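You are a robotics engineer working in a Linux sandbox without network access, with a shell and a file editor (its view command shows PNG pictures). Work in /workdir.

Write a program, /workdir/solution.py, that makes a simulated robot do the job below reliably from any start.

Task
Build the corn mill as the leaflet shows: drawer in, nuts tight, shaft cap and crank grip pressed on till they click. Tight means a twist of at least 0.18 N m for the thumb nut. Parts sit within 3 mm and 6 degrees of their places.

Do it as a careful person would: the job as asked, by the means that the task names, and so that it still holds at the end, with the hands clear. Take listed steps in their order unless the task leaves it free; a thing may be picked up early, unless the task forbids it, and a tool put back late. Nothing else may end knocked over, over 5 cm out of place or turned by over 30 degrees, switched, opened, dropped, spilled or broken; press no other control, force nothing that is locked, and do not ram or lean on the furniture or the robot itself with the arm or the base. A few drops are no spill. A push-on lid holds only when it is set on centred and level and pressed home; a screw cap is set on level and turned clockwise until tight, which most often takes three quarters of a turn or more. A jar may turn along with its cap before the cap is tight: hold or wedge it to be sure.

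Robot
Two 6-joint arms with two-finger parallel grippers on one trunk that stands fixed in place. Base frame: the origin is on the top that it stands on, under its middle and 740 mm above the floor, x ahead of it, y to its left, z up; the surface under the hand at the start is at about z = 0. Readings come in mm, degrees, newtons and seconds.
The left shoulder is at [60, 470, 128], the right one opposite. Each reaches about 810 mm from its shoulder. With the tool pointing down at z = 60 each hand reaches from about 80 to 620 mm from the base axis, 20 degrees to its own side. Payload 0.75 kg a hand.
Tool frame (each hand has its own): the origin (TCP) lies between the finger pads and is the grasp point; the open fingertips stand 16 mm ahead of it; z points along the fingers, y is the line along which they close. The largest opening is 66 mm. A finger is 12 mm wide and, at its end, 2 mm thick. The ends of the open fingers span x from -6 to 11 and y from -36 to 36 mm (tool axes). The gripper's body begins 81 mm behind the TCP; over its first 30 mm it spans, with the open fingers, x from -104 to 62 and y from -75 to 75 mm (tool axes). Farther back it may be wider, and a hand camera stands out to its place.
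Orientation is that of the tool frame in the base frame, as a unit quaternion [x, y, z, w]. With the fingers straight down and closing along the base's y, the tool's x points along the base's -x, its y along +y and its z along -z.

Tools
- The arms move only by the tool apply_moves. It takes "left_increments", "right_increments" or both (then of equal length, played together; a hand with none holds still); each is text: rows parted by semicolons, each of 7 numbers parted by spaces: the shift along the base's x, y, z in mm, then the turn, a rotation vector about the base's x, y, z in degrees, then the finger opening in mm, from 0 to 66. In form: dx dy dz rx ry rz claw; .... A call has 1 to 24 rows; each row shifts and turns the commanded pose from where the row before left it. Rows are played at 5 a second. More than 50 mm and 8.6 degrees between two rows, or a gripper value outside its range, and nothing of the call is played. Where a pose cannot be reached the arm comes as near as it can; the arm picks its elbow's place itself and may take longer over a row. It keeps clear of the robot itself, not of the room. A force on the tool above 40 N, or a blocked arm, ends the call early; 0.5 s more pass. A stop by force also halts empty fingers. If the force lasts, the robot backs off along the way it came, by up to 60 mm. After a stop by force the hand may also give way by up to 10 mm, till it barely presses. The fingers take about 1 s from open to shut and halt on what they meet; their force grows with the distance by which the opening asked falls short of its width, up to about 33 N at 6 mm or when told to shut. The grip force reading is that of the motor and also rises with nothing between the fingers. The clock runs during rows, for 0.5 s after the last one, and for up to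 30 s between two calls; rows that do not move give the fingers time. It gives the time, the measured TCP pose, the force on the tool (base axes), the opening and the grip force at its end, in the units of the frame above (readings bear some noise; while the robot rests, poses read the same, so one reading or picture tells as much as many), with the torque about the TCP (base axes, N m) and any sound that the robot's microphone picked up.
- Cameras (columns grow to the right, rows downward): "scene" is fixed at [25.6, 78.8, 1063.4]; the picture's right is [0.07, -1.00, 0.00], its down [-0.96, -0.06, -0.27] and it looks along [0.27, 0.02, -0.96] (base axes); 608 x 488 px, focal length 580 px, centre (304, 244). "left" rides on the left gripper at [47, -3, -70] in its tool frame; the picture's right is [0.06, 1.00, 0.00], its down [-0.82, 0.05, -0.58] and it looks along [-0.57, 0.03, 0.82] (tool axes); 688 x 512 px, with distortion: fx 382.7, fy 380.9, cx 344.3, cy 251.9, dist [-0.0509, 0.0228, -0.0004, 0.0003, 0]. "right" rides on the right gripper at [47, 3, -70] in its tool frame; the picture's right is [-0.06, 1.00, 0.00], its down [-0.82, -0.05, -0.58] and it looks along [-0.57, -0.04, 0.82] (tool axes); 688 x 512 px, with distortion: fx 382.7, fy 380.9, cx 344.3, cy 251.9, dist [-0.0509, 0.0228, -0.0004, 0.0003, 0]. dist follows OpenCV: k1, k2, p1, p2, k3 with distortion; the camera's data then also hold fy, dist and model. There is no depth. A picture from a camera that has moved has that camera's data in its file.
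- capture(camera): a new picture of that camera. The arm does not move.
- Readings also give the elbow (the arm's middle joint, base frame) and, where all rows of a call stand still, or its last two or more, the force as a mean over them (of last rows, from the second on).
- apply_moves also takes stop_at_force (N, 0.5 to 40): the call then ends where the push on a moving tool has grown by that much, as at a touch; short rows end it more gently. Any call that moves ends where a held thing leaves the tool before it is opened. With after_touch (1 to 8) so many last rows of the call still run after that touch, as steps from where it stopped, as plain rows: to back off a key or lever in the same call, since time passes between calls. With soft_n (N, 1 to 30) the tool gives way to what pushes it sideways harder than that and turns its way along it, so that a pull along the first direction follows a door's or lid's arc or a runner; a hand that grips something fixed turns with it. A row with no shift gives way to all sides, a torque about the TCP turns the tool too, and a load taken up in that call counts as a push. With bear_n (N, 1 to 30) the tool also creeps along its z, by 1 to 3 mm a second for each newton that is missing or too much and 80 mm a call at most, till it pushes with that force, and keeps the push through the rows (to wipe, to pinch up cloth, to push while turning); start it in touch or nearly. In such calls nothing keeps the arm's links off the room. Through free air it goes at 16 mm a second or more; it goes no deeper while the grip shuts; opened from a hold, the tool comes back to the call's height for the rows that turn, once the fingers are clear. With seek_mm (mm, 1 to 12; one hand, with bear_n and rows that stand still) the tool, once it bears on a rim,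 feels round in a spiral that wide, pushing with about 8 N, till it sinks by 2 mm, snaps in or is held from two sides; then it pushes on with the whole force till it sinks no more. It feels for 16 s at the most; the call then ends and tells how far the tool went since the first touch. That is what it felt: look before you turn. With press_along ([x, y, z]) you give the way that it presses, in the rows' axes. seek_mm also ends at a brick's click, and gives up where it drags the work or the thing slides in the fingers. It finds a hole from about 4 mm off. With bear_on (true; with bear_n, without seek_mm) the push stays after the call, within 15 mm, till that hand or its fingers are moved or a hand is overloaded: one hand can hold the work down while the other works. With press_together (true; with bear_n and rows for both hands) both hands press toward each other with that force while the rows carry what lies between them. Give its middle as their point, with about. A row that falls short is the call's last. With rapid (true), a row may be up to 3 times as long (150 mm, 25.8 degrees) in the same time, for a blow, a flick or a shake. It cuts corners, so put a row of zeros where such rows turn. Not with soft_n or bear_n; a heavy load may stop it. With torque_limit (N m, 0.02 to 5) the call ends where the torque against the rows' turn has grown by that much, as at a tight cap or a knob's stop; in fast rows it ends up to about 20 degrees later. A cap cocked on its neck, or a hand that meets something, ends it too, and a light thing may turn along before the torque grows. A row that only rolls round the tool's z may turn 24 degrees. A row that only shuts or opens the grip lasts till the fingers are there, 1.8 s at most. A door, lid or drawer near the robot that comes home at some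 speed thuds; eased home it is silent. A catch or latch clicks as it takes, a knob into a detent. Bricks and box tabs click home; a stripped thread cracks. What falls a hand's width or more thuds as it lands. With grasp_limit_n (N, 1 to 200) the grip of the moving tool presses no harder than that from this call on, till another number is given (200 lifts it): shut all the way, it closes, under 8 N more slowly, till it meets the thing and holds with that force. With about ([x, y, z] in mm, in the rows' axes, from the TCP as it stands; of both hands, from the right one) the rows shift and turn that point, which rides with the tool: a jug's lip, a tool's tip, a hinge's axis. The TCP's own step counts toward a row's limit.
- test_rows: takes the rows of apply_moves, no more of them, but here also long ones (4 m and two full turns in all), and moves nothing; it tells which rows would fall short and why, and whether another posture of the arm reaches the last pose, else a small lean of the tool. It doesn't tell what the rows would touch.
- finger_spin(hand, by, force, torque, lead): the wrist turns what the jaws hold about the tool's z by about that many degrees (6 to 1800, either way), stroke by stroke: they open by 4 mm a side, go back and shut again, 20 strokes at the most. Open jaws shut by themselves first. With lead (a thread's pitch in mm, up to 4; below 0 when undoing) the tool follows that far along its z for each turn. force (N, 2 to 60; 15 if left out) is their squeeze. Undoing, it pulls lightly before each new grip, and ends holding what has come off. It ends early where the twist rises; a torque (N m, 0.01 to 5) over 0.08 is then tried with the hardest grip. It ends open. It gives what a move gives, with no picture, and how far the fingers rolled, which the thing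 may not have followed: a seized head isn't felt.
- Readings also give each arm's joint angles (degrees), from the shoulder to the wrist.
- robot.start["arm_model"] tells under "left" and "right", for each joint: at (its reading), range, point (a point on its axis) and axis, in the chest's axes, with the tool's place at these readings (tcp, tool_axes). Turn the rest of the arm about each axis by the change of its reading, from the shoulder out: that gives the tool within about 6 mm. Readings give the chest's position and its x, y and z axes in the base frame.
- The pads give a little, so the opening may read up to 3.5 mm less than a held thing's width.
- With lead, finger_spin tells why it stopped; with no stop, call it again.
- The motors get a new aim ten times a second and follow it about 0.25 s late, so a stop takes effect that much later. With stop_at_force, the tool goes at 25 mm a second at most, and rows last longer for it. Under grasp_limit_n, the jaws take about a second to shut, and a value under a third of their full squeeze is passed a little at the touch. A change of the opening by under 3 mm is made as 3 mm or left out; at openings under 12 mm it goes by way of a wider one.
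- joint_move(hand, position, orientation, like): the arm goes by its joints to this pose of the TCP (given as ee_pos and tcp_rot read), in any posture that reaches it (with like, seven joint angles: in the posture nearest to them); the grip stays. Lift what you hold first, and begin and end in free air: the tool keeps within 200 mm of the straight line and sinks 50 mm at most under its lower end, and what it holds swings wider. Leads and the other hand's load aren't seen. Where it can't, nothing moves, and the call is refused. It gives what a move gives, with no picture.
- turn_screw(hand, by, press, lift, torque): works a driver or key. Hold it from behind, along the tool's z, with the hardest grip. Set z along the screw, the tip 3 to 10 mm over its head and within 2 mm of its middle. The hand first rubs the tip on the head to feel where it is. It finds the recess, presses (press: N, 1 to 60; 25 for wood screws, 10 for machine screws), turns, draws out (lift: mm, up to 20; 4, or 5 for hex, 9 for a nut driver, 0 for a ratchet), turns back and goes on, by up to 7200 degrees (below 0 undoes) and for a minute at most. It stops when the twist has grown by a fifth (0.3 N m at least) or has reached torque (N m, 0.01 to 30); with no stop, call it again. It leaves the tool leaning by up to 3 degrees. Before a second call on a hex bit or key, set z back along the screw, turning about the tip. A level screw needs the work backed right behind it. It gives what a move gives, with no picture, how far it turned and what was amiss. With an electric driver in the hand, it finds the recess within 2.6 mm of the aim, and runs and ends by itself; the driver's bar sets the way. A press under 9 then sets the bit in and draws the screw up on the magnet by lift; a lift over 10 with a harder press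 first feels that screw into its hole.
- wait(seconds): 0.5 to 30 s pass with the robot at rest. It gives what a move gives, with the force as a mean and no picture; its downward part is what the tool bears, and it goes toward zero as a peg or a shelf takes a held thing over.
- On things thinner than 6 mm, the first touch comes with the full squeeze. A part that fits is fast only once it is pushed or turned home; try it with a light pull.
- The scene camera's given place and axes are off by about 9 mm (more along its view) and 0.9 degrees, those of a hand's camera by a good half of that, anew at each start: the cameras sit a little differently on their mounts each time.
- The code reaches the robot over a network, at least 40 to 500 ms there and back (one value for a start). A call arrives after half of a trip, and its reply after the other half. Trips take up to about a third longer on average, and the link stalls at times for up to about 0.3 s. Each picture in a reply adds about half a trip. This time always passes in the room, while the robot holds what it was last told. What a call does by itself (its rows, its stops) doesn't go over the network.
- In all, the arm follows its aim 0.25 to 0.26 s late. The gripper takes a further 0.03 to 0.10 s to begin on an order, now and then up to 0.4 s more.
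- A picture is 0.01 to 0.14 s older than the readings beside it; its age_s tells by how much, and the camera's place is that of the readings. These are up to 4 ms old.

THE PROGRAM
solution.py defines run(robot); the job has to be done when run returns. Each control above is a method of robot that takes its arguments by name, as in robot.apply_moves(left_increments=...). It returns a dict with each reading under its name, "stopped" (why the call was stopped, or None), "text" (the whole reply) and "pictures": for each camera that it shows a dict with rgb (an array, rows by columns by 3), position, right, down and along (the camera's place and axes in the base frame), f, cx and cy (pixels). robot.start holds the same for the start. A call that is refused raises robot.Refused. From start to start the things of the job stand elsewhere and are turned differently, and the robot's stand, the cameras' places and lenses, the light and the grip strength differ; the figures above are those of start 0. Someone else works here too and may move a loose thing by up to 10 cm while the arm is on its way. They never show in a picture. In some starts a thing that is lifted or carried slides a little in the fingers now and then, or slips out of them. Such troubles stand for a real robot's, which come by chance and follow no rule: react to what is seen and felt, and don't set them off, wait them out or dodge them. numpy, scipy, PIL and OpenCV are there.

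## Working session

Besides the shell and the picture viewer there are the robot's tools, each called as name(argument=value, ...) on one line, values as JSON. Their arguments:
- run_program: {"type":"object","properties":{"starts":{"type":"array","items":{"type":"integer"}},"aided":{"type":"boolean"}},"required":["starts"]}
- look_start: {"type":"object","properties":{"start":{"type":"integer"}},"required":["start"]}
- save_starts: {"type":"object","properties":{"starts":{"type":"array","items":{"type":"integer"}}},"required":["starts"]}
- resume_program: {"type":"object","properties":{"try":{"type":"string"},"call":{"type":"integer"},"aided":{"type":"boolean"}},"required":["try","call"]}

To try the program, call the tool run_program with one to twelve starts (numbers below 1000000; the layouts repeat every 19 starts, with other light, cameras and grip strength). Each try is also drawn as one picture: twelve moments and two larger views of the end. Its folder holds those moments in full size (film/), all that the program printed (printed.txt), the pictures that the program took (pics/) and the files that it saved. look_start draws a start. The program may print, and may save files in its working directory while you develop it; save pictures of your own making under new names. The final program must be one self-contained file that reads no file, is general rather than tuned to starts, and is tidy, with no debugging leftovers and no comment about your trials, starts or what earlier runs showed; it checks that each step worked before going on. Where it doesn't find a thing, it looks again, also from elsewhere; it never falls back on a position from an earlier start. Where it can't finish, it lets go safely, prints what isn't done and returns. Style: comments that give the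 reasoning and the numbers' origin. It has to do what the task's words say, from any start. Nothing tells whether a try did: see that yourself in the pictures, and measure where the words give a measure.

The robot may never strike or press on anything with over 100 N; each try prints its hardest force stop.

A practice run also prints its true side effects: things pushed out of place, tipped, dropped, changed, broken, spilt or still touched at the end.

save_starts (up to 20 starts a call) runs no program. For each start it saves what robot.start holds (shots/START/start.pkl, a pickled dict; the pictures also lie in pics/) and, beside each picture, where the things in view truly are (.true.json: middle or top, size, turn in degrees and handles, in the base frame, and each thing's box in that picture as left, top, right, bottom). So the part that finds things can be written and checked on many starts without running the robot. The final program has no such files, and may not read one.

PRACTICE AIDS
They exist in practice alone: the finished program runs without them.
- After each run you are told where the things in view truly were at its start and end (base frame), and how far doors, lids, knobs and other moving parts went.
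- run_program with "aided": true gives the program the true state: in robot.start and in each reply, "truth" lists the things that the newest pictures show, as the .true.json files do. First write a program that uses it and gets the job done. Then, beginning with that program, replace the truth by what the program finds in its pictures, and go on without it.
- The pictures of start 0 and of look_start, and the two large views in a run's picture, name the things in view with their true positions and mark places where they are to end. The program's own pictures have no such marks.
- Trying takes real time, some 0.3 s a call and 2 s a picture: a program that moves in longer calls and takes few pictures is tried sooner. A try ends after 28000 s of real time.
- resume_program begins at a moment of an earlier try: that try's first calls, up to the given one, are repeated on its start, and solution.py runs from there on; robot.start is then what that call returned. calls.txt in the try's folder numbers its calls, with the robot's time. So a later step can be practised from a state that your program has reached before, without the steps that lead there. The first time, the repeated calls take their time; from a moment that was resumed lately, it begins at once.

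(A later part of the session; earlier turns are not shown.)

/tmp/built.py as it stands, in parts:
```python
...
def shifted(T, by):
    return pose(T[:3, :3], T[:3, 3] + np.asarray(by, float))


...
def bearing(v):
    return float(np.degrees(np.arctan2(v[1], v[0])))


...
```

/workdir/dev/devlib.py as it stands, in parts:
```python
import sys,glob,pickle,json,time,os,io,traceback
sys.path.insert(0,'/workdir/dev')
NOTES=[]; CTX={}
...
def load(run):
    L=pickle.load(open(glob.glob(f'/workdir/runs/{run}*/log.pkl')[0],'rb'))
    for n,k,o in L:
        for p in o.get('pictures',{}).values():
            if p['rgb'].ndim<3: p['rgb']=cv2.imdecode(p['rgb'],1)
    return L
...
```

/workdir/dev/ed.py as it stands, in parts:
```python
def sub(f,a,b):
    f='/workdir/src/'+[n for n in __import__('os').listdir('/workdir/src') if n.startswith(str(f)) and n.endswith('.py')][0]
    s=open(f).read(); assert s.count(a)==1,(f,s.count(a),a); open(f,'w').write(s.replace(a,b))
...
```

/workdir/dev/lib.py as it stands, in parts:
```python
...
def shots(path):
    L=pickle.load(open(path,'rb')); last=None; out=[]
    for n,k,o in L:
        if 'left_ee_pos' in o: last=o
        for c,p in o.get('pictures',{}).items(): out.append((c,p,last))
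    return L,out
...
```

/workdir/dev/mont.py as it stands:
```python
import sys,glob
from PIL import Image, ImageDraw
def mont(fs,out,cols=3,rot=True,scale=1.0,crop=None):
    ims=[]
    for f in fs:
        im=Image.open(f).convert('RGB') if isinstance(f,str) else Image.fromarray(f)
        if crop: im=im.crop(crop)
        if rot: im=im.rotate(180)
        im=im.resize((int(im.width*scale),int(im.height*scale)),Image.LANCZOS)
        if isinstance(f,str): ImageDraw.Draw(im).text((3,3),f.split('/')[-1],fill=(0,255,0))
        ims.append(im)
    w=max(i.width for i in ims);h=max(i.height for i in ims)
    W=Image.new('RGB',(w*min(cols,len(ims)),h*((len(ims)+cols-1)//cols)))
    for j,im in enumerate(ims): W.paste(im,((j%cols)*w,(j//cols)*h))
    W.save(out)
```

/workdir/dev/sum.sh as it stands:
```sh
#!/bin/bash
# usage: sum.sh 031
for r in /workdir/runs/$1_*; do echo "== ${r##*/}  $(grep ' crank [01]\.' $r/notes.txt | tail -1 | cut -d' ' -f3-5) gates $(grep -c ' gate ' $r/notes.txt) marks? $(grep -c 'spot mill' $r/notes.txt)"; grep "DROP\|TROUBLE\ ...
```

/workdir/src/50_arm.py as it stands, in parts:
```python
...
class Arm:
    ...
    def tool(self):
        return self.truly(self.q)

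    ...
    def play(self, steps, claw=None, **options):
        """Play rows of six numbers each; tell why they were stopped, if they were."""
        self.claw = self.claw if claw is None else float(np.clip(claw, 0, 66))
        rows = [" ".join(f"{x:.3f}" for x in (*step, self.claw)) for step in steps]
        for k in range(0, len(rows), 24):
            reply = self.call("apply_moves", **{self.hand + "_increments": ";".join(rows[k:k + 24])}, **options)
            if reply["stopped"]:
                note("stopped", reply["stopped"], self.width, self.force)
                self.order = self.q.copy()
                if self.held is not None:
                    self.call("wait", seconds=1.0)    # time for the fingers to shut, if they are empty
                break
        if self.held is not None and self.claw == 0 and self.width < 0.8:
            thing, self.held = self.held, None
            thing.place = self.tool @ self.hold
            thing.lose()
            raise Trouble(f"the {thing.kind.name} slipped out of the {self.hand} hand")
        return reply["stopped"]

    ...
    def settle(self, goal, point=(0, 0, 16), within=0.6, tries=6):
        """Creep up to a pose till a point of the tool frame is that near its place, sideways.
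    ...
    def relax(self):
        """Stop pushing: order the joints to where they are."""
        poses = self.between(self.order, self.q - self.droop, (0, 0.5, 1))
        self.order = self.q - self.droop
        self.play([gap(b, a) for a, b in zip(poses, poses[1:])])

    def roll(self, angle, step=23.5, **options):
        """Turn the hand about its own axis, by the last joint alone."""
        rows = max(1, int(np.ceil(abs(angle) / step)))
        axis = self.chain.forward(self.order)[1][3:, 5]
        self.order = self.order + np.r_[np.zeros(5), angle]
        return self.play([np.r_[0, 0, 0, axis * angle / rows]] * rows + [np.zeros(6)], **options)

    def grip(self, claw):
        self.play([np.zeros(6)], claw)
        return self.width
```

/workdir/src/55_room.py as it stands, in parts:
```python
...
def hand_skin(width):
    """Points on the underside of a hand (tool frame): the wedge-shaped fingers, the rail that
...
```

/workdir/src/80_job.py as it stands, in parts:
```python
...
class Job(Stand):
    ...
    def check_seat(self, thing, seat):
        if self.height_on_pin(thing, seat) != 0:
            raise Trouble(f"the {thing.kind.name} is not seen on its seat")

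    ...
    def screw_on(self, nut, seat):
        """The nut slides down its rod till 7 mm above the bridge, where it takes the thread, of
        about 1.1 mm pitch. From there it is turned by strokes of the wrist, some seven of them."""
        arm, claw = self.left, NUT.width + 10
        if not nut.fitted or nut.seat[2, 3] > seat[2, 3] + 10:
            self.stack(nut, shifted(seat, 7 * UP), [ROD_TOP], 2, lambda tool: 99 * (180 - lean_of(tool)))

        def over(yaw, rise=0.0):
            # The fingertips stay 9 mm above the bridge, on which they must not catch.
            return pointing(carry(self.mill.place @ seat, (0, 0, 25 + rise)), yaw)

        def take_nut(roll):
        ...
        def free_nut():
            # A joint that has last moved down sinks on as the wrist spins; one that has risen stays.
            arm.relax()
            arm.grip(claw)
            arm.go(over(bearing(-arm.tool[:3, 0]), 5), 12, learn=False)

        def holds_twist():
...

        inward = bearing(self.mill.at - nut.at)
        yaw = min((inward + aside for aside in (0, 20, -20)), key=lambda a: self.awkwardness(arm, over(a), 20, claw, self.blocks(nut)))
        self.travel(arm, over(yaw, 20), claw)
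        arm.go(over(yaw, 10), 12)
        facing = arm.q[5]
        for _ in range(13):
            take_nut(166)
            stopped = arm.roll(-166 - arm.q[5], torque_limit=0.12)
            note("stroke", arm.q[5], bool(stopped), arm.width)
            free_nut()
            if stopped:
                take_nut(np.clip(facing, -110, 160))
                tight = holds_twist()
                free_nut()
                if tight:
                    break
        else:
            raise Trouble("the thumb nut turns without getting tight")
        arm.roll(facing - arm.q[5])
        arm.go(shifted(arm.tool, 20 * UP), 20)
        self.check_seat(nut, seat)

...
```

```bash
cd /workdir && cat > dev/stops.py <<'E'
import sys; sys.path.insert(0,'/workdir/dev')
from devlib import *
import glob
for d in sorted(sum((glob.glob('/workdir/runs/'+p+'*') for p in sys.argv[1:]),[])):
    try: L=load(os.path.basename(d))
    except Exception as e: continue
    for i,(n,k,o) in enumerate(L):
        if 'torque_limit' in k and o['stopped']:
            p0=np.array(L[i-1][2]['left_ee_pos']); s=f"{os.path.basename(d)} {i} q6 {o['left_joint angles'][6]:6.1f} F0 {np.round(L[i-1][2]['left_force'])}"
            for j in range(i,i+4):
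                r=L[j][2]
                if 'left_ee_pos' in r: s+=f" | {np.round(np.array(r['left_ee_pos'])-p0,0).astype(int)} F{np.round(r['left_force']).astype(int)} w{r['left_grip_width']:.0f} T{r['left_wrist_torque'][2]:.2f}"
            print(s.replace('  ',' ').replace('[ ','['))
E
python3 dev/stops.py 030 031
```

```text
030_start63 613 q6 -52.2 F0 [6. -10.  0.] | [6 10 1] F[4 2 9] w6 T-0.03 | [5 11 2] F[3 5 11] w0 T-0.08 | [-2 3 2] F[-1 1 2] w35 T-0.01 | [-7 -7 -2] F[-7 12 -5] w35 T0.03
030_start63 755 q6 -49.5 F0 [1. -1. 1.] | [0 0 0] F[0 1 0] w24 T-0.20 | [-1 0 0] F[4 -13  6] w24 T-0.15 | [5 7 -2] F[6 -7 4] w35 T0.00 | [4 8 -1] F[-6 6 -5] w35 T-0.05
030_start64 740 q6 -68.4 F0 [0. -1. 3.] | [10 4 -1] F[4 1 6] w19 T-0.16 | [10 4 -1] F[4 2 10] w19 T-0.24 | [1 0 -1] F[0 -1 2] w34 T-0.05 | [-8 -3 2] F[0 11 -4] w34 T-0.02
030_start64 915 q6 -46.5 F0 [4. -13.  3.] | [0 2 0] F[0 3 0] w24 T-0.18 | [0 2 0] F[-1 -8 7] w24 T0.00 | [0 2 0] F[-1 0 1] w35 T-0.03 | [7 2 -1] F[-3 8 -5] w35 T-0.01
030_start65 702 q6 -59.0 F0 [-1. 4. 1.] | [3 3 -1] F[1 6 -3] w24 T-0.22 | [3 3 -1] F[3 -6 7] w24 T-0.05 | [0 0 -1] F[1 -8 3] w35 T-0.03 | [-5 0 4] F[-1 11 -5] w35 T0.02
030_start65 862 q6 -47.3 F0 [4. -11.  3.] | [1 2 -1] F[1 2 3] w24 T-0.14 | [1 3 -1] F[0 -3 10] w24 T0.16 | [1 3 -1] F[1 -2 2] w35 T-0.01 | [2 1 -1] F[-3 8 -4] w35 T0.00
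030_start66 673 q6 -50.9 F0 [1. -9. 9.] | [6 4 0] F[2 5 7] w18 T-0.07 | [7 5 0] F[3 3 10] w18 T-0.13 | [2 0 0] F[1 0 3] w35 T-0.07 | [-4 -3 2] F[0 6 -2] w35 T-0.02
030_start66 841 q6 -133.2 F0 [2. -8. -1.] | [2 0 0] F[3 -9 7] w24 T-0.26 | [2 1 0] F[2 -15  6] w24 T0.00 | [2 1 0] F[-1 3 -2] w35 T-0.01 | [2 5 -1] F[-2 7 -3] w35 T-0.02
030_start67 697 q6 -68.9 F0 [0. -12.  3.] | [0 1 0] F[2 2 0] w24 T-0.32 | [0 2 -1] F[0 -6 16] w24 T-0.14 | [0 2 -7] F[0 1 1] w35 T0.02 | [2  5 -10] F[0 9 -5] w35 T0.03
030_start67 863 q6 -43.4 F0 [1. -4. 6.] | [1 2 -1] F[3 -4 2] w24 T-0.38 | [1 3 -1] F[5 -13  8] w24 T-0.27 | [1 4 -2] F[2 -6 2] w35 T0.03 | [-2 4 0] F[-3 11 -5] w35 T0.03
030_start68 699 q6 -92.5 F0 [-2. 8. -1.] | [4 0 -1] F[4 -4 6] w24 T-0.31 | [4 1 -1] F[8 -15  5] w24 T-0.17 | [-2 0 -2] F[5 -13  3] w35 T-0.03 | [-5 2 2] F[-1 7 -6] w35 T0.04
030_start68 855 q6 -59.8 F0 [2. -3. 0.] | [5 7 0] F[1 7 0] w22 T0.11 | [5 7 0] F[0 4 11] w21 T0.16 | [2 1 0] F[-1 2 1] w35 T0.01 | [-1 -6 0] F[-6 9 -5] w35 T0.01
030_start70 672 q6 -57.6 F0 [-2. 4. -0.] | [2 2 -1] F[5 -4 8] w24 T-0.22 | [2 3 -1] F[2 -2 10] w24 T-0.11 | [4 -1 -1] F[4 -5 4] w35 T-0.07 | [0 -3 2] F[-8 11 -5] w35 T-0.01
030_start70 828 q6 -78.9 F0 [5. -9. 4.] | [2 3 0] F[3 -2 4] w24 T-0.26 | [2 4 -1] F[4 -6 10] w24 T0.04 | [2 4 -1] F[2 -4 3] w35 T0.00 | [1 5 -2] F[-5 8 -5] w35 T-0.02
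030_start71 740 q6 -48.7 F0 [1. -3. 9.] | [4 10 -1] F[0 4 4] w18 T-0.14 | [5 12 -1] F[2 1 10] w16 T-0.14 | [3 7 -2] F[2 -2 4] w35 T-0.04 | [-2 -3 -1] F[-4 8 -5] w35 T-0.01
030_start71 914 q6 -67.4 F0 [0. 2. 2.] | [1 1 -1] F[2 1 1] w24 T-0.36 | [1 2 -1] F[4 -18  4] w24 T-0.02 | [2 5 -3] F[2 -10  2] w35 T-0.05 | [2 9 0] F[0 7 -5] w36 T0.01
030_start72 661 q6 -62.7 F0 [4. -6. 0.] | [7 11 0] F[1 6 6] w16 T0.09 | [9 14 0] F[2 -2 3] w0 T-0.04 | [9 14 0] F[0 0 1] w35 T-0.02 | [1 0 -1] F[-3 6 -1] w35 T0.01
030_start72 851 q6 -79.0 F0 [0. -2. 6.] | [7 2 0] F[4 6 -1] w23 T-0.29 | [8 3 0] F[6 -6 7] w22 T-0.08 | [0 2 -1] F[1 -5 4] w35 T-0.01 | [-6 3 1] F[0 7 -4] w35 T-0.05
031_start65 678 q6 -68.9 F0 [-1. 4. 1.] | [6 2 -1] F[2 2 5] w24 T-0.22 | [5 3 -2] F[4 -11  8] w24 T-0.17 | [6 3 -2] F[0 0 0] w35 T0.00 | [-8 2 2] F[1 10 -4] w35 T-0.03
031_start65 830 q6 -79.7 F0 [4. -10. -0.] | [9 7 -1] F[4 2 4] w20 T-0.04 | [11 8 -1] F[4 -3 8] w15 T-0.03 | [12 8 0] F[2 -4 3] w35 T-0.05 | [-3 1 -2] F[-2 8 -5] w35 T-0.04
031_start67 767 q6 -25.1 F0 [2. -10.  1.] | [-2 5 0] F[-2 11 9] w20 T0.06 | [-6 7 -1] F[-3 16 16] w15 T-0.11 | [0 2 -3] F[-1 5 7] w35 T-0.19 | [0 1 -4] F[-4 25 3] w36 T-0.29
031_start67 796 q6 161.0 F0 [0. -11.  2.] | [0 0 0] F[1 2 0] w25 T-0.31 | [0 1 0] F[1 -21  5] w25 T-0.05 | [-1 5 -3] F[1 -12  2] w35 T-0.02 | [-2 7 -3] F[0 -1 -4] w35 T0.02
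031_start67 825 q6 164.8 F0 [1. 10. -1.] | [0 1 0] F[1 4 -1] w24 T-0.10 | [0 1 0] F[1 -5 3] w24 T0.01 | [0 0 0] F[1 0 -2] w35 T0.05 | [0 -1 4] F[0 10 -5] w35 T0.06
031_start67 994 q6 -96.4 F0 [1. -8. 0.] | [8 2 -1] F[1 7 0] w23 T0.03 | [8 3 -1] F[1 4 -2] w23 T-0.01 | [1 4 -1] F[-1 5 -3] w35 T0.03 | [-5 1 5] F[4 -15  4] w35 T-0.01
031_start69 752 q6 -62.4 F0 [1. -4. -0.] | [9 8 2] F[2 9 11] w2 T-0.02 | [9 7 2] F[2 6 6] w0 T-0.03 | [1 0 1] F[1 -4 0] w35 T-0.04 | [-8 -8 1] F[-2 7 -4] w35 T-0.01
031_start69 902 q6 -140.0 F0 [-5. 8. -0.] | [8 0 -2] F[11 -11  0] w21 T-0.30 | [8 0 -2] F[12 -19  2] w21 T-0.17 | [11 4 0] F[7 -11  1] w35 T-0.02 | [1 7 3] F[-3 2 -5] w36 T0.00
031_start72 709 q6 -76.9 F0 [4. -9. 1.] | [10 6 0] F[4 5 3] w19 T-0.11 | [14 10 2] F[1 -2 2] w0 T0.05 | [14 10 2] F[1 0 1] w35 T0.06 | [-3 2 3] F[-2 7 -4] w35 T-0.03
031_start72 882 q6 -50.2 F0 [-1. -4. -0.] | [5 4 0] F[4 10 0] w23 T-0.31 | [5 4 0] F[4 2 12] w22 T-0.17 | [1 1 0] F[0 0 3] w34 T0.02 | [-4 -2 -2] F[1 7 -5] w34 T-0.08
```

```bash
cd /workdir && cat > /tmp/cmd.py <<'E'
import sys; sys.path.insert(0,'/workdir/dev')
from devlib import *
for name in sys.argv[1:]:
    L=load(name); cmd=None; seg=0; rows=[]
    for i,(n,k,o) in enumerate(L):
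        if 'left_ee_pos' not in o: continue
        p=np.array(o['left_ee_pos'])
        if cmd is None: cmd=p.copy()
        if 'left_increments' in k:
            r=np.array([[float(x) for x in s.split()] for s in k['left_increments'].split(';')])
            cmd=cmd+r[:,:3].sum(0)
            if o['stopped']:
                tq='torque' in o['stopped']
                print(name,i,'stop',o['stopped'][:50],'cmd-p',np.round(cmd-p,1),'F',np.round(o['left_force']))
                if not tq: cmd=p.copy()
                else: stopp=p
                seg+=1
        rows.append((i,seg,*(cmd-p),*o['left_force'],*p))
    R=np.array(rows)
    stops=[i for i,(n,k,o) in enumerate(L) if 'torque_limit' in k and o['stopped']]
    for s in stops:
        p=np.array(L[s][2]['left_ee_pos'])
        near=(np.linalg.norm(R[:,8:11]-p,axis=1)<25)
        a=R[near&(R[:,0]<s)&(R[:,0]>s-90)]; b=R[near&(R[:,0]>s)&(R[:,0]<s+40)]
        A=np.c_[a[:,5:8],np.ones(len(a))]; C=np.linalg.lstsq(A,a[:,2:5],rcond=None)[0]
        print(' stop',s,'n',len(a),len(b),'compliance',np.round(np.diag(C[:3]),2),'offset before',np.round(C[3],1),'res',np.round((A@C-a[:,2:5]).std(0),1),'after',np.round(np.median(b[:,2:5]-b[:,5:8]@C[:3],axis=0),1), 'meanF',np.round(a[:,5:8].mean(0),1))
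E
python3 /tmp/cmd.py 030_start63 030_start64 030_start67 030_start71 030_start70 | cut -c1-200
```

```text
030_start63 613 stop stopped in row 12 (left hand): the torque grew by  cmd-p [-10.6 -10.8   2.1] F [4. 2. 9.]
030_start63 755 stop stopped in row 11 (left hand): the torque grew by  cmd-p [-5.4 -3.7  4.4] F [-0.  1.  0.]
 stop 613 n 74 18 compliance [-0.03 -0.31 -1.16] offset before [-2.7 -2.  -1.1] res [0.7 0.8 1.2] after [-5.1 -2.9  3.1] meanF [ 0.6 -1.2 -0.7]
 stop 755 n 77 17 compliance [-0.17 -0.18 -0.67] offset before [-5.4 -2.6  1. ] res [0.7 0.6 1. ] after [-4.  -4.   5.7] meanF [ 2.2 -2.6  1.2]
030_start64 740 stop stopped in row 13 (left hand): the torque grew by  cmd-p [-11.8  -5.2  -3.8] F [4. 1. 6.]
030_start64 915 stop stopped in row 11 (left hand): the torque grew by  cmd-p [-5.1 -2.  -2.3] F [0. 3. 0.]
 stop 740 n 78 17 compliance [-1.01 -0.14 -0.87] offset before [-0.7 -2.6 -1.4] res [0.9 0.7 1.6] after [-4.  -2.1 -3.1] meanF [ 0.2 -1.   0.2]
 stop 915 n 78 17 compliance [-0.52 -0.22 -0.69] offset before [-3.7 -3.  -5.2] res [0.6 0.8 1.2] after [-4.  -0.7 -0.9] meanF [ 0.8 -3.   1.6]
030_start67 58 stop stopped in row 7 (left hand): the force on the too cmd-p [-13.   -4.9  18.7] F [ 1. -1.  1.]
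030_start67 60 stop stopped in row 10 (left hand): the force on the to cmd-p [-21.2  -5.6  22.8] F [ 2. -4.  3.]
030_start67 62 stop stopped in row 5 (left hand): the force on the too cmd-p [-27.   -9.3  27.7] F [ 0. -3.  1.]
030_start67 64 stop stopped in row 5 (left hand): the force on the too cmd-p [-26.7 -11.1  28.6] F [ 1. -3.  1.]
030_start67 66 stop stopped in row 5 (left hand): the force on the too cmd-p [-27.3 -10.9  28.4] F [ 0.  1. -0.]
030_start67 70 stop stopped in row 3 (left hand): the force on the too cmd-p [-43.1 -20.3  27. ] F [ 4. -4. -5.]
030_start67 74 stop stopped in row 3 (left hand): the force on the too cmd-p [-46.2 -10.3  25.5] F [-6. 12. -8.]
030_start67 697 stop stopped in row 12 (left hand): the torque grew by  cmd-p [ 2.2  2.8 -6. ] F [2. 2. 0.]
030_start67 747 stop stopped in row 5 (left hand): the held thing left  cmd-p [ 3.8 -1.5  9. ] F [0. 1. 0.]
030_start67 863 stop stopped in row 12 (left hand): the torque grew by  cmd-p [-2.3 -0.3 -5.8] F [ 3. -4.  2.]
 stop 697 n 77 16 compliance [-0.15 -0.16 -0.67] offset before [ 2.   1.4 -8.3] res [0.5 0.6 1. ] after [ 1.8  2.  -4.4] meanF [ 0.1 -2.6  1.5]
 stop 863 n 79 19 compliance [-0.29 -0.13 -1.16] offset before [-1.7  2.6 -3.6] res [0.7 0.7 1.3] after [-2.6 -0.1 -5.8] meanF [ 0.4 -1.7  0. ]
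030_start71 740 stop stopped in row 12 (left hand): the torque grew by  cmd-p [-1.  -5.7 -5.2] F [-0.  4.  4.]
030_start71 914 stop stopped in row 13 (left hand): the torque grew by  cmd-p [-0.8  1.5 -8.5] F [2. 1. 1.]
 stop 740 n 77 22 compliance [-0.26 -0.44 -0.79] offset before [ 1.8  3.1 -1.9] res [0.6 0.7 1.5] after [ 1.3  2.6 -4.3] meanF [-0.3  0.4  0.3]
 stop 914 n 78 17 compliance [-0.36 -0.13 -0.57] offset before [ 2.   1.9 -6.4] res [0.5 0.6 1. ] after [ 1.4  2.5 -7.6] meanF [ 0.3 -1.4  0.8]
030_start70 672 stop stopped in row 12 (left hand): the torque grew by  cmd-p [ 0.9 -5.3 -3.9] F [ 5. -4.  8.]
030_start70 828 stop stopped in row 13 (left hand): the torque grew by  cmd-p [-1.7 -5.2 -3.8] F [ 3. -2.  4.]
 stop 672 n 77 28 compliance [-0.07 -0.26 -1.23] offset before [ 1.7 -1.4 -2.4] res [0.8 0.7 1.7] after [ 2.2 -2.6 -2.5] meanF [-0.  -0.1 -0.8]
 stop 828 n 77 24 compliance [-0.28 -0.3  -0.79] offset before [ 2.5 -2.9 -6.2] res [0.7 0.5 0.9] after [ 0.3 -4.2 -2.5] meanF [ 1.9 -3.1  1.3]
```

```bash
cd /workdir && cat > /tmp/e1.py <<'E'
import sys; sys.path.insert(0,'/workdir/dev')
from ed import *
sub(50,"""                self.order = self.q.copy()
                if self.held""","""                self.order = self.q - self.droop    # a stop leaves the arm where it is, not pushing
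                if self.held""")
sub(80,"arm, claw = self.left, NUT.width + 10","arm, claw = self.left, NUT.width + 13")
sub(80,"""            # A joint that has last moved down sinks on as the wrist spins; one that has risen stays.
            arm.relax()
            arm.grip(claw)
            arm.go(over(bearing(-arm.tool[:3, 0]), 5), 12, learn=False)
""","""            # The open hand spins back above the nut, where a finger cannot catch on it.
            arm.relax()
            arm.grip(claw)
            arm.settle(over(bearing(-arm.tool[:3, 0]), 11), within=2.5, tries=3)
""")
sub(80,"""            stopped = arm.roll(-166 - arm.q[5], torque_limit=0.12)
""","""            # The wrist runs on for 0.25 s after a stop. At 40 degrees a second the pads bear that.
            stopped = arm.roll(-166 - arm.q[5], 8, torque_limit=0.12)
""")
sub(80,"""        arm.go(shifted(arm.tool, 20 * UP), 20)
        self.check_seat(nut, seat)""","""        arm.go(shifted(arm.tool, 14 * UP), 20)
        self.check_seat(nut, seat)""")
E
python3 /tmp/e1.py; cat > /tmp/c.py <<'E'
import sys; sys.path.insert(0,'/workdir/dev')
from devlib import *
for w in (35,38,42):
    p=hand_skin(w); p=p[p[:,2]>-28]
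    print(w,np.hypot(p[:,0],p[:,1]).max(), p[:,2].min())
E
python3 /tmp/c.py; cat solution.py; sed -n 70,110p src/55_room.py
```

```text
35 38.68979193534129 -19.0
38 40.048096084583094 -19.0
42 41.87421641057895 -19.0
import sys,os; sys.path.insert(0,'/workdir/dev')
from devsol import *
def run(robot):
    run_dev(robot)
        return [(u, v, z) for u in np.linspace(x0, x1, 1 + int((x1 - x0) / 9)) for v in np.linspace(-y, y, 1 + int(y / 4.5))]
    points = sheet(-35, 30, 76, -81) + sheet(-105, -35, 30, -81) + sheet(36, 63, 16, -58)
    for z in (-98, -115, -135):
        points += sheet(-105, -105, 30, z) + sheet(63, 63, 16, z + 22) + [(x, y, z) for x in (-80, -55) for y in (-30, 30)]
    points += [(x, y, -105) for x in (-35, -13, 8, 30) for y in (-76, 76)]
    for up in (0, 5, 10, 17, 25, 35, 45, 55, 70, 85):
        for x in np.linspace(max(-2 - 0.37 * up, -30), min(9 + 0.22 * up, 25), 3 + up // 15):
            points += [(x, side * (width / 2 + y), 16 - up) for side in (-1, 1) for y in (0, min(2 + 0.44 * up, 38))]
    return np.array(points)


def rooms(points, blocks):
    """How far each point stays clear of the blocks (below 0: it lies in one)."""
    d = points[..., None, :2] - blocks[:, :2]
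    c, s = np.cos(np.radians(blocks[:, 2])), np.sin(np.radians(blocks[:, 2]))
    u = np.abs(d[..., 0] * c + d[..., 1] * s) - blocks[:, 3]
    v = np.abs(d[..., 1] * c - d[..., 0] * s) - blocks[:, 4]
    beside = np.hypot(np.maximum(u, 0), np.maximum(v, 0)) + np.minimum(np.maximum(u, v), 0) - blocks[:, 5]
    return np.maximum(beside, points[..., None, 2] - blocks[:, 6]).min(axis=-1, initial=np.inf)


def room(points, blocks):
    return float(rooms(points, blocks).min())


def table_room(points, blocks):
    """The same along the table, whatever the heights."""
    return rooms(points * (1, 1, 0) - 999 * UP, blocks)


def grid(xs, ys):
    return np.array([(x, y, 0.0) for x in xs for y in ys])


def arm_room(arm, q, blocks):
    """The same for the wrist and the forearm, taken as 45 mm thick round their middle line."""
    T, _, joints = arm.chain.forward(q + arm.errors[:6])
    line = np.vstack([np.linspace(joints[2], joints[4], 12), np.linspace(joints[4], carry(T, (0, 0, -130)), 4)])
    return room(line, blocks) - 45
```

run_program(starts=[73,74,75,76,77,78])

```text
start 73: the program ran to its end; ended at 1800 s after 1167 calls; force stops 0; side effects: none; picture: runs/032_start73/film.png
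truly, at the start (base frame, mm): mill body middle [356.0, 119.0, 92.0], turned 108.0 degrees; meal drawer middle [425.0, 442.0, 29.0], turned -90.0 degrees; burr spring middle [265.0, -133.0, 11.0], turned -87.0 degrees; burr shaft middle [474.0, -121.0, 67.0], turned -87.0 degrees; ring burr middle [478.0, -183.0, 24.0], turned -87.0 degrees; hopper middle [281.0, 447.0, 36.0], turned -90.0 degrees; brass pillar middle [346.0, -63.0, 43.0], turned -87.0 degrees; brass pillar middle [406.0, -60.0, 43.0], turned -87.0 degrees; mill bridge middle [416.0, 332.0, 10.0], turned -90.0 degrees; shaft collar middle [471.0, -56.0, 15.0], turned -87.0 degrees; crank middle [371.0, -193.0, 16.0], turned -87.0 degrees; thumb nut middle [330.0, -130.0, 12.0], turned -87.0 degrees; thumb nut middle [395.0, -126.0, 12.0], turned -87.0 degrees; crank grip middle [271.0, -68.0, 23.0], turned -87.0 degrees; mill burr tray middle [375.0, -127.0, 10.0], turned -87.0 degrees; mill drawer tray middle [366.0, 402.0, 6.0], turned -90.0 degrees
truly, at the end (base frame, mm): mill body middle [238.0, 156.0, 92.0], turned -178.0 degrees; meal drawer middle [239.0, 177.0, 38.0], turned -178.0 degrees; ring burr middle [239.0, 159.0, 96.0], turned 31.0 degrees; hopper middle [239.0, 159.0, 118.0], turned 61.0 degrees; brass pillar middle [296.0, 160.0, 115.0], turned -156.0 degrees; brass pillar middle [180.0, 158.0, 115.0], turned 52.0 degrees; mill bridge middle [238.0, 160.0, 160.0], turned -88.0 degrees; shaft collar middle [238.0, 160.0, 177.0], turned -54.0 degrees; crank middle [203.0, 177.0, 199.0], turned -116.0 degrees; thumb nut middle [296.0, 161.0, 174.0], turned -168.0 degrees; thumb nut middle [180.0, 157.0, 174.0], turned 39.0 degrees; crank grip middle [167.0, 196.0, 211.0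], turned 7.0 degrees; shaft cap middle [237.0, 161.0, 215.0], turned -116.0 degrees; mill drawer tray middle [366.0, 402.0, 6.0], turned -90.0 degrees; dishcloth middle [322.0, -471.0, 18.0], its own corners [[313.0, -383.0, 3.0], [255.0, -506.0, 1.0], [365.0, -566.0, 1.0], [408.0, -357.0, 1.0]], 29% lying open; mill burr tray middle [375.0, -127.0, 10.0], turned -87.0 degrees
done

start 74: the program ran to its end; ended at 2222 s after 1202 calls; force stops 9, the hardest at 40 N; side effects: none; picture: runs/032_start74/film.png
truly, at the start (base frame, mm): mill body middle [358.0, -14.0, 92.0], turned -98.0 degrees; meal drawer middle [379.0, 330.0, 29.0], turned -90.0 degrees; burr spring middle [212.0, -246.0, 11.0], turned -90.0 degrees; burr shaft middle [422.0, -247.0, 67.0], turned -90.0 degrees; ring burr middle [422.0, -309.0, 24.0], turned -90.0 degrees; hopper middle [232.0, 366.0, 36.0], turned -105.0 degrees; brass pillar middle [297.0, -181.0, 43.0], turned -90.0 degrees; brass pillar middle [357.0, -182.0, 43.0], turned -90.0 degrees; mill bridge middle [370.0, 220.0, 10.0], turned -90.0 degrees; shaft collar middle [422.0, -182.0, 15.0], turned -90.0 degrees; crank middle [314.0, -312.0, 16.0], turned -90.0 degrees; thumb nut middle [277.0, -246.0, 12.0], turned -90.0 degrees; thumb nut middle [342.0, -247.0, 12.0], turned -90.0 degrees; crank grip middle [222.0, -181.0, 23.0], turned -90.0 degrees; shaft cap middle [225.0, 230.0, 13.0], turned -90.0 degrees; mill burr tray middle [322.0, -246.0, 10.0], turned -90.0 degrees
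truly, at the end (base frame, mm): mill body middle [135.0, 92.0, 92.0], turned -111.0 degrees; meal drawer middle [117.0, 101.0, 38.0], turned -111.0 degrees; burr shaft middle [132.0, 92.0, 153.0], turned -50.0 degrees; ring burr middle [133.0, 93.0, 96.0], turned -66.0 degrees; hopper middle [133.0, 93.0, 118.0], turned -52.0 degrees; brass pillar middle [154.0, 147.0, 115.0], turned -135.0 degrees; brass pillar middle [112.0, 39.0, 115.0], turned 33.0 degrees; mill bridge middle [133.0, 92.0, 160.0], turned 158.0 degrees; shaft collar middle [132.0, 92.0, 177.0], turned -102.0 degrees; crank middle [102.0, 67.0, 199.0], turned -50.0 degrees; thumb nut middle [154.0, 147.0, 174.0], turned 166.0 degrees; thumb nut middle [111.0, 39.0, 174.0], turned 48.0 degrees; crank grip middle [71.0, 40.0, 211.0], turned 8.0 degrees; shaft cap middle [131.0, 91.0, 215.0], turned -126.0 degrees; mill drawer tray middle [320.0, 291.0, 6.0], turned -90.0 degrees; mill burr tray middle [321.0, -247.0, 10.0], turned -90.0 degrees
done

start 75: the program ran to its end; ended at 2328 s after 1227 calls; force stops 0; side effects: none; picture: runs/032_start75/film.png
truly, at the start (base frame, mm): mill body middle [337.0, 127.0, 92.0], turned -178.0 degrees; meal drawer middle [423.0, 423.0, 29.0], turned -88.0 degrees; burr spring middle [260.0, -130.0, 11.0], turned -90.0 degrees; burr shaft middle [470.0, -130.0, 67.0], turned -90.0 degrees; ring burr middle [470.0, -192.0, 24.0], turned -90.0 degrees; hopper middle [253.0, 448.0, 36.0], turned 73.0 degrees; brass pillar middle [345.0, -65.0, 43.0], turned -90.0 degrees; brass pillar middle [405.0, -65.0, 43.0], turned -90.0 degrees; mill bridge middle [417.0, 312.0, 10.0], turned -88.0 degrees; shaft collar middle [470.0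, -65.0, 15.0], turned -90.0 degrees; crank middle [363.0, -196.0, 16.0], turned -90.0 degrees; thumb nut middle [325.0, -130.0, 12.0], turned -90.0 degrees; thumb nut middle [390.0, -130.0, 12.0], turned -90.0 degrees; crank grip middle [270.0, -65.0, 23.0], turned -90.0 degrees; shaft cap middle [272.0, 318.0, 13.0], turned -88.0 degrees; mill burr tray middle [370.0, -130.0, 10.0], turned -90.0 degrees
truly, at the end (base frame, mm): mill body middle [241.0, 145.0, 92.0], turned -170.0 degrees; meal drawer middle [240.0, 166.0, 38.0], turned -170.0 degrees; burr shaft middle [240.0, 149.0, 153.0], turned -48.0 degrees; ring burr middle [241.0, 148.0, 96.0], turned 25.0 degrees; hopper middle [241.0, 147.0, 118.0], turned -172.0 degrees; brass pillar middle [298.0, 158.0, 115.0], turned 168.0 degrees; brass pillar middle [184.0, 137.0, 115.0], turned 33.0 degrees; mill bridge middle [240.0, 148.0, 160.0], turned -80.0 degrees; shaft collar middle [240.0, 149.0, 177.0], turned -17.0 degrees; crank middle [203.0, 161.0, 198.0], turned -108.0 degrees; thumb nut middle [298.0, 158.0, 174.0], turned 175.0 degrees; thumb nut middle [184.0, 138.0, 174.0], turned -48.0 degrees; crank grip middle [164.0, 174.0, 210.0], turned 14.0 degrees; shaft cap middle [238.0, 149.0, 215.0], turned -120.0 degrees; mill drawer tray middle [365.0, 381.0, 6.0], turned -88.0 degrees; dishcloth middle [322.0, -471.0, 18.0], its own corners [[313.0, -383.0, 3.0], [255.0, -506.0, 1.0], [365.0, -566.0, 1.0], [408.0, -357.0, 1.0]], 29% lying open
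done

start 76: the program ran to its end; ended at 1573 s after 1079 calls; force stops 0; side effects: none; picture: runs/032_start76/film.png
truly, at the start (base frame, mm): mill body middle [337.0, 116.0, 92.0], turned 178.0 degrees; meal drawer middle [379.0, 380.0, 29.0], turned -90.0 degrees; burr spring middle [219.0, -166.0, 11.0], turned -85.0 degrees; burr shaft middle [428.0, -148.0, 67.0], turned -85.0 degrees; ring burr middle [434.0, -210.0, 24.0], turned -85.0 degrees; hopper middle [230.0, 366.0, 36.0], turned 150.0 degrees; brass pillar middle [298.0, -94.0, 43.0], turned -85.0 degrees; brass pillar middle [358.0, -89.0, 43.0], turned -85.0 degrees; mill bridge middle [370.0, 270.0, 10.0], turned -90.0 degrees; shaft collar middle [423.0, -84.0, 15.0], turned -85.0 degrees; crank middle [327.0, -223.0, 16.0], turned -85.0 degrees; thumb nut middle [284.0, -161.0, 12.0], turned -85.0 degrees; thumb nut middle [349.0, -155.0, 12.0], turned -85.0 degrees; crank grip middle [224.0, -100.0, 23.0], turned -85.0 degrees; shaft cap middle [225.0, 280.0, 13.0], turned -90.0 degrees; mill burr tray middle [329.0, -157.0, 10.0], turned -85.0 degrees
truly, at the end (base frame, mm): mill body middle [120.0, 125.0, 92.0], turned -135.0 degrees; meal drawer middle [104.0, 142.0, 38.0], turned -134.0 degrees; hopper middle [119.0, 129.0, 118.0], turned -88.0 degrees; brass pillar middle [159.0, 169.0, 115.0], turned -158.0 degrees; brass pillar middle [77.0, 86.0, 115.0], turned 37.0 degrees; mill bridge middle [118.0, 128.0, 160.0], turned 136.0 degrees; shaft collar middle [117.0, 128.0, 177.0], turned -145.0 degrees; crank middle [81.0, 117.0, 199.0], turned -73.0 degrees; thumb nut middle [159.0, 169.0, 174.0], turned -169.0 degrees; thumb nut middle [77.0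, 86.0, 174.0], turned 27.0 degrees; crank grip middle [41.0, 106.0, 211.0], turned -10.0 degrees; shaft cap middle [116.0, 128.0, 215.0], turned -129.0 degrees; mill drawer tray middle [320.0, 340.0, 6.0], turned -90.0 degrees; dishcloth middle [273.0, -520.0, 18.0], its own corners [[263.0, -433.0, 3.0], [205.0, -556.0, 1.0], [315.0, -616.0, 1.0], [358.0, -406.0, 1.0]], 29% lying open; mill burr tray middle [329.0, -157.0, 10.0], turned -85.0 degrees; corn mill leaflet middle [577.0, 360.0, 133.0], turned -90.0 degrees
done

start 77: the program ran to its end; ended at 1959 s after 1326 calls; force stops 0; side effects: none; picture: runs/032_start77/film.png
truly, at the start (base frame, mm): mill body middle [378.0, 32.0, 92.0], turned 14.0 degrees; meal drawer middle [430.0, 330.0, 29.0], turned -90.0 degrees; burr spring middle [262.0, -233.0, 11.0], turned -90.0 degrees; burr shaft middle [472.0, -233.0, 67.0], turned -90.0 degrees; ring burr middle [472.0, -295.0, 24.0], turned -90.0 degrees; hopper middle [157.0, 315.0, 32.0], turned -140.0 degrees; brass pillar middle [348.0, -168.0, 43.0], turned -90.0 degrees; brass pillar middle [408.0, -168.0, 43.0], turned -90.0 degrees; mill bridge middle [420.0, 220.0, 10.0], turned -90.0 degrees; shaft collar middle [473.0, -168.0, 15.0], turned -90.0 degrees; crank middle [365.0, -299.0, 16.0], turned -90.0 degrees; thumb nut middle [327.0, -233.0, 12.0], turned -90.0 degrees; thumb nut middle [392.0, -233.0, 12.0], turned -90.0 degrees; crank grip middle [273.0, -168.0, 23.0], turned -90.0 degrees; shaft cap middle [275.0, 230.0, 13.0], turned -90.0 degrees; mill burr tray middle [372.0, -233.0, 10.0], turned -90.0 degrees
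truly, at the end (base frame, mm): mill body middle [159.0, 123.0, 92.0], turned -19.0 degrees; meal drawer middle [151.0, 103.0, 38.0], turned -19.0 degrees; burr shaft middle [158.0, 120.0, 153.0], turned -78.0 degrees; ring burr middle [158.0, 121.0, 96.0], turned -62.0 degrees; hopper middle [158.0, 121.0, 118.0], turned -51.0 degrees; brass pillar middle [103.0, 139.0, 115.0], turned -40.0 degrees; brass pillar middle [213.0, 102.0, 115.0], turned 140.0 degrees; mill bridge middle [158.0, 121.0, 160.0], turned -109.0 degrees; shaft collar middle [158.0, 120.0, 177.0], turned 42.0 degrees; crank middle [184.0, 92.0, 199.0], turned 42.0 degrees; thumb nut middle [103.0, 139.0, 174.0], turned 0.0 degrees; thumb nut middle [213.0, 102.0, 174.0], turned 148.0 degrees; crank grip middle [212.0, 61.0, 211.0], turned 44.0 degrees; shaft cap middle [159.0, 120.0, 215.0], turned -123.0 degrees; mill drawer tray middle [372.0, 295.0, 6.0], turned -92.0 degrees; mill burr tray middle [372.0, -233.0, 10.0], turned -90.0 degrees
done

start 78: the program ran to its end; ended at 1680 s after 1076 calls; force stops 0; side effects: none; picture: runs/032_start78/film.png
truly, at the start (base frame, mm): mill body middle [351.0, 132.0, 92.0], turned -78.0 degrees; meal drawer middle [426.0, 425.0, 29.0], turned -91.0 degrees; burr spring middle [260.0, -130.0, 11.0], turned -90.0 degrees; burr shaft middle [470.0, -130.0, 67.0], turned -90.0 degrees; ring burr middle [470.0, -192.0, 24.0], turned -90.0 degrees; brass pillar middle [345.0, -65.0, 43.0], turned -90.0 degrees; brass pillar middle [405.0, -65.0, 43.0], turned -90.0 degrees; mill bridge middle [415.0, 316.0, 10.0], turned -91.0 degrees; shaft collar middle [470.0, -65.0, 15.0], turned -90.0 degrees; crank middle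 [363.0, -196.0, 16.0], turned -90.0 degrees; thumb nut middle [325.0, -130.0, 12.0], turned -90.0 degrees; thumb nut middle [390.0, -130.0, 12.0], turned -90.0 degrees; crank grip middle [270.0, -65.0, 23.0], turned -90.0 degrees; shaft cap middle [270.0, 328.0, 13.0], turned -91.0 degrees; mill burr tray middle [370.0, -130.0, 10.0], turned -90.0 degrees; dishcloth middle [323.0, -470.0, 18.0], its own corners [[313.0, -383.0, 3.0], [255.0, -506.0, 1.0], [365.0, -566.0, 1.0], [408.0, -356.0, 1.0]], 29% lying open
truly, at the end (base frame, mm): mill body middle [265.0, 150.0, 92.0], turned -93.0 degrees; meal drawer middle [244.0, 151.0, 38.0], turned -93.0 degrees; burr shaft middle [262.0, 149.0, 153.0], turned -32.0 degrees; ring burr middle [263.0, 149.0, 96.0], turned -2.0 degrees; hopper middle [263.0, 150.0, 118.0], turned -174.0 degrees; brass pillar middle [265.0, 208.0, 115.0], turned -74.0 degrees; brass pillar middle [259.0, 92.0, 115.0], turned 110.0 degrees; mill bridge middle [263.0, 150.0, 160.0], turned 176.0 degrees; shaft collar middle [262.0, 149.0, 177.0], turned -47.0 degrees; crank middle [241.0, 117.0, 199.0], turned -32.0 degrees; thumb nut middle [265.0, 208.0, 174.0], turned -63.0 degrees; thumb nut middle [259.0, 92.0, 174.0], turned 103.0 degrees; crank grip middle [219.0, 82.0, 211.0], turned 89.0 degrees; shaft cap middle [261.0, 148.0, 215.0], turned -121.0 degrees; mill drawer tray middle [366.0, 386.0, 6.0], turned -91.0 degrees; dishcloth middle [323.0, -470.0, 18.0], its own corners [[313.0, -383.0, 3.0], [255.0, -506.0, 1.0], [365.0, -566.0, 1.0], [408.0, -356.0, 1.0]], 29% lying open
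done
```

```bash
cd /workdir && python3 dev/stops.py 032; dev/sum.sh 032 | cut -c1-220; grep -h "tight \[" runs/032*/notes.txt | cut -c1-140
```

```text
032_start73 725 q6 -72.5 F0 [-2. 6. -7.] | [0 0 0] F[2 -5 6] w24 T-0.14 | [0 0 0] F[3 -6 6] w24 T-0.16 | [0 0 0] F[1 -3 3] w38 T0.00 | [-1 0 4] F[-3 7 -5] w38 T0.00
032_start73 912 q6 -74.9 F0 [-7. 8. 0.] | [-1 -1 0] F[-1 1 0] w24 T-0.22 | [-1 -1 0] F[-1 2 0] w24 T-0.19 | [-1 -1 0] F[0 0 0] w38 T-0.01 | [-1 1 12] F[1 -1 -6] w38 T0.01
032_start74 789 q6 -46.9 F0 [2. -14.  0.] | [0 0 0] F[0 5 0] w24 T-0.27 | [0 0 0] F[0 4 -1] w24 T-0.19 | [0 0 0] F[0 4 -3] w38 T0.01 | [-2 0 7] F[-2 14 -7] w38 T-0.05
032_start74 962 q6 -100.8 F0 [-1. 3. 1.] | [1 0 0] F[2 -2 1] w25 T-0.28 | [1 0 0] F[0 -3 1] w25 T-0.18 | [0 0 0] F[1 -3 1] w38 T-0.06 | [-2 1 10] F[0 0 -7] w38 T0.01
032_start75 823 q6 -49.8 F0 [-3. 6. 0.] | [0 0 0] F[1 -1 1] w24 T-0.17 | [0 0 0] F[2 -1 0] w24 T-0.15 | [0 0 0] F[1 -2 1] w38 T-0.05 | [0 0 10] F[1 0 -7] w38 T0.00
032_start75 983 q6 -57.3 F0 [6. -10. 11.] | [0 0 0] F[-2 2 -3] w24 T-0.32 | [0 0 0] F[-2 2 -2] w24 T-0.25 | [0 0 0] F[0 0 -1] w38 T0.02 | [-1 2 9] F[0 -1 -6] w38 T0.00
032_start76 668 q6 -61.3 F0 [0. 2. 3.] | [0 0 0] F[0 -1 0] w24 T-0.18 | [0 0 0] F[-1 1 0] w24 T-0.16 | [0 0 0] F[0 -4 3] w38 T-0.03 | [0 0 12] F[0 -5 -4] w38 T-0.03
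032_start76 830 q6 -56.1 F0 [-0. 4. 0.] | [0 0 0] F[2 -4 2] w24 T-0.24 | [0 0 0] F[2 -4 2] w24 T-0.20 | [0 0 0] F[1 -3 1] w38 T-0.03 | [0 1 12] F[0 -2 -5] w38 T0.01
032_start77 881 q6 -45.5 F0 [-2. 6. -8.] | [1 2 1] F[-1 2 0] w24 T-0.15 | [1 2 1] F[-1 2 0] w24 T-0.13 | [1 1 0] F[2 -4 3] w38 T0.00 | [-2 -3 7] F[-5 10 -5] w38 T-0.03
032_start77 1058 q6 -62.7 F0 [1. -2. -2.] | [0 0 0] F[1 0 1] w24 T-0.27 | [0 0 0] F[1 1 0] w24 T-0.26 | [0 0 0] F[1 0 0] w38 T-0.02 | [0 1 7] F[0 -1 -5] w38 T-0.06
032_start78 684 q6 -48.2 F0 [-5. 8. -6.] | [0 0 0] F[0 1 -1] w24 T-0.17 | [0 0 0] F[-1 0 -1] w24 T-0.15 | [0 0 0] F[-3 4 -4] w38 T-0.01 | [-1 0 10] F[-5 10 -4] w38 T-0.03
032_start78 839 q6 -43.7 F0 [1. 0. 4.] | [0 -1 0] F[2 -2 2] w24 T-0.12 | [0 -1 0] F[2 -2 2] w24 T-0.07 | [0 -1 0] F[0 -1 2] w38 T0.00 | [-1 0 11] F[1 -1 -6] w38 T-0.03
== 032_start73  0.66 33 -30.49 gates 17 marks? 2
== 032_start74  0.77 52 -29.84 gates 20 marks? 3
== 032_start75  0.74 41 -29.83 gates 19 marks? 2
653 TROUBLE the thumb nut slipped out of the right hand
== 032_start76  0.82 45 -31.02 gates 16 marks? 2
== 032_start77  0.73 50 -29.13 gates 19 marks? 2
1209 TROUBLE the shaft cap is no longer where it was
== 032_start78  0.78 54 -29.74 gates 17 marks? 3
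114 TROUBLE the drawer is not seen in its opening
757 tight [12.0 -2.0 -4.0 2.0 12.0 16.0 20.0 21.0 27.0 27.0 32.0 28.0 31.0 30.0 5.0 1.0 4.0 7.0] 22.60
931 tight [3.0 1.0 10.0 15.0 28.0 34.0] 23.80
805 tight [30.0 34.0] 23.70
976 tight [30.0 26.0 34.0] 24.60
841 tight [24.0 29.0 29.0 36.0] 23.90
998 tight [32.0 40.0] 23.90
681 tight [25.0 29.0 39.0] 24.00
851 tight [20.0 17.0 17.0 13.0 8.0 10.0 17.0 16.0 27.0 31.0 35.0] 24.00
897 tight [31.0 39.0] 24.00
1073 tight [27.0 34.0] 23.80
699 tight [25.0 32.0 31.0 37.0] 24.00
865 tight [27.0 29.0 24.0 22.0 17.0 14.0 13.0 1.0 2.0 1.0 8.0 18.0 24.0 17.0 30.0 31.0 35.0] 24.00
```

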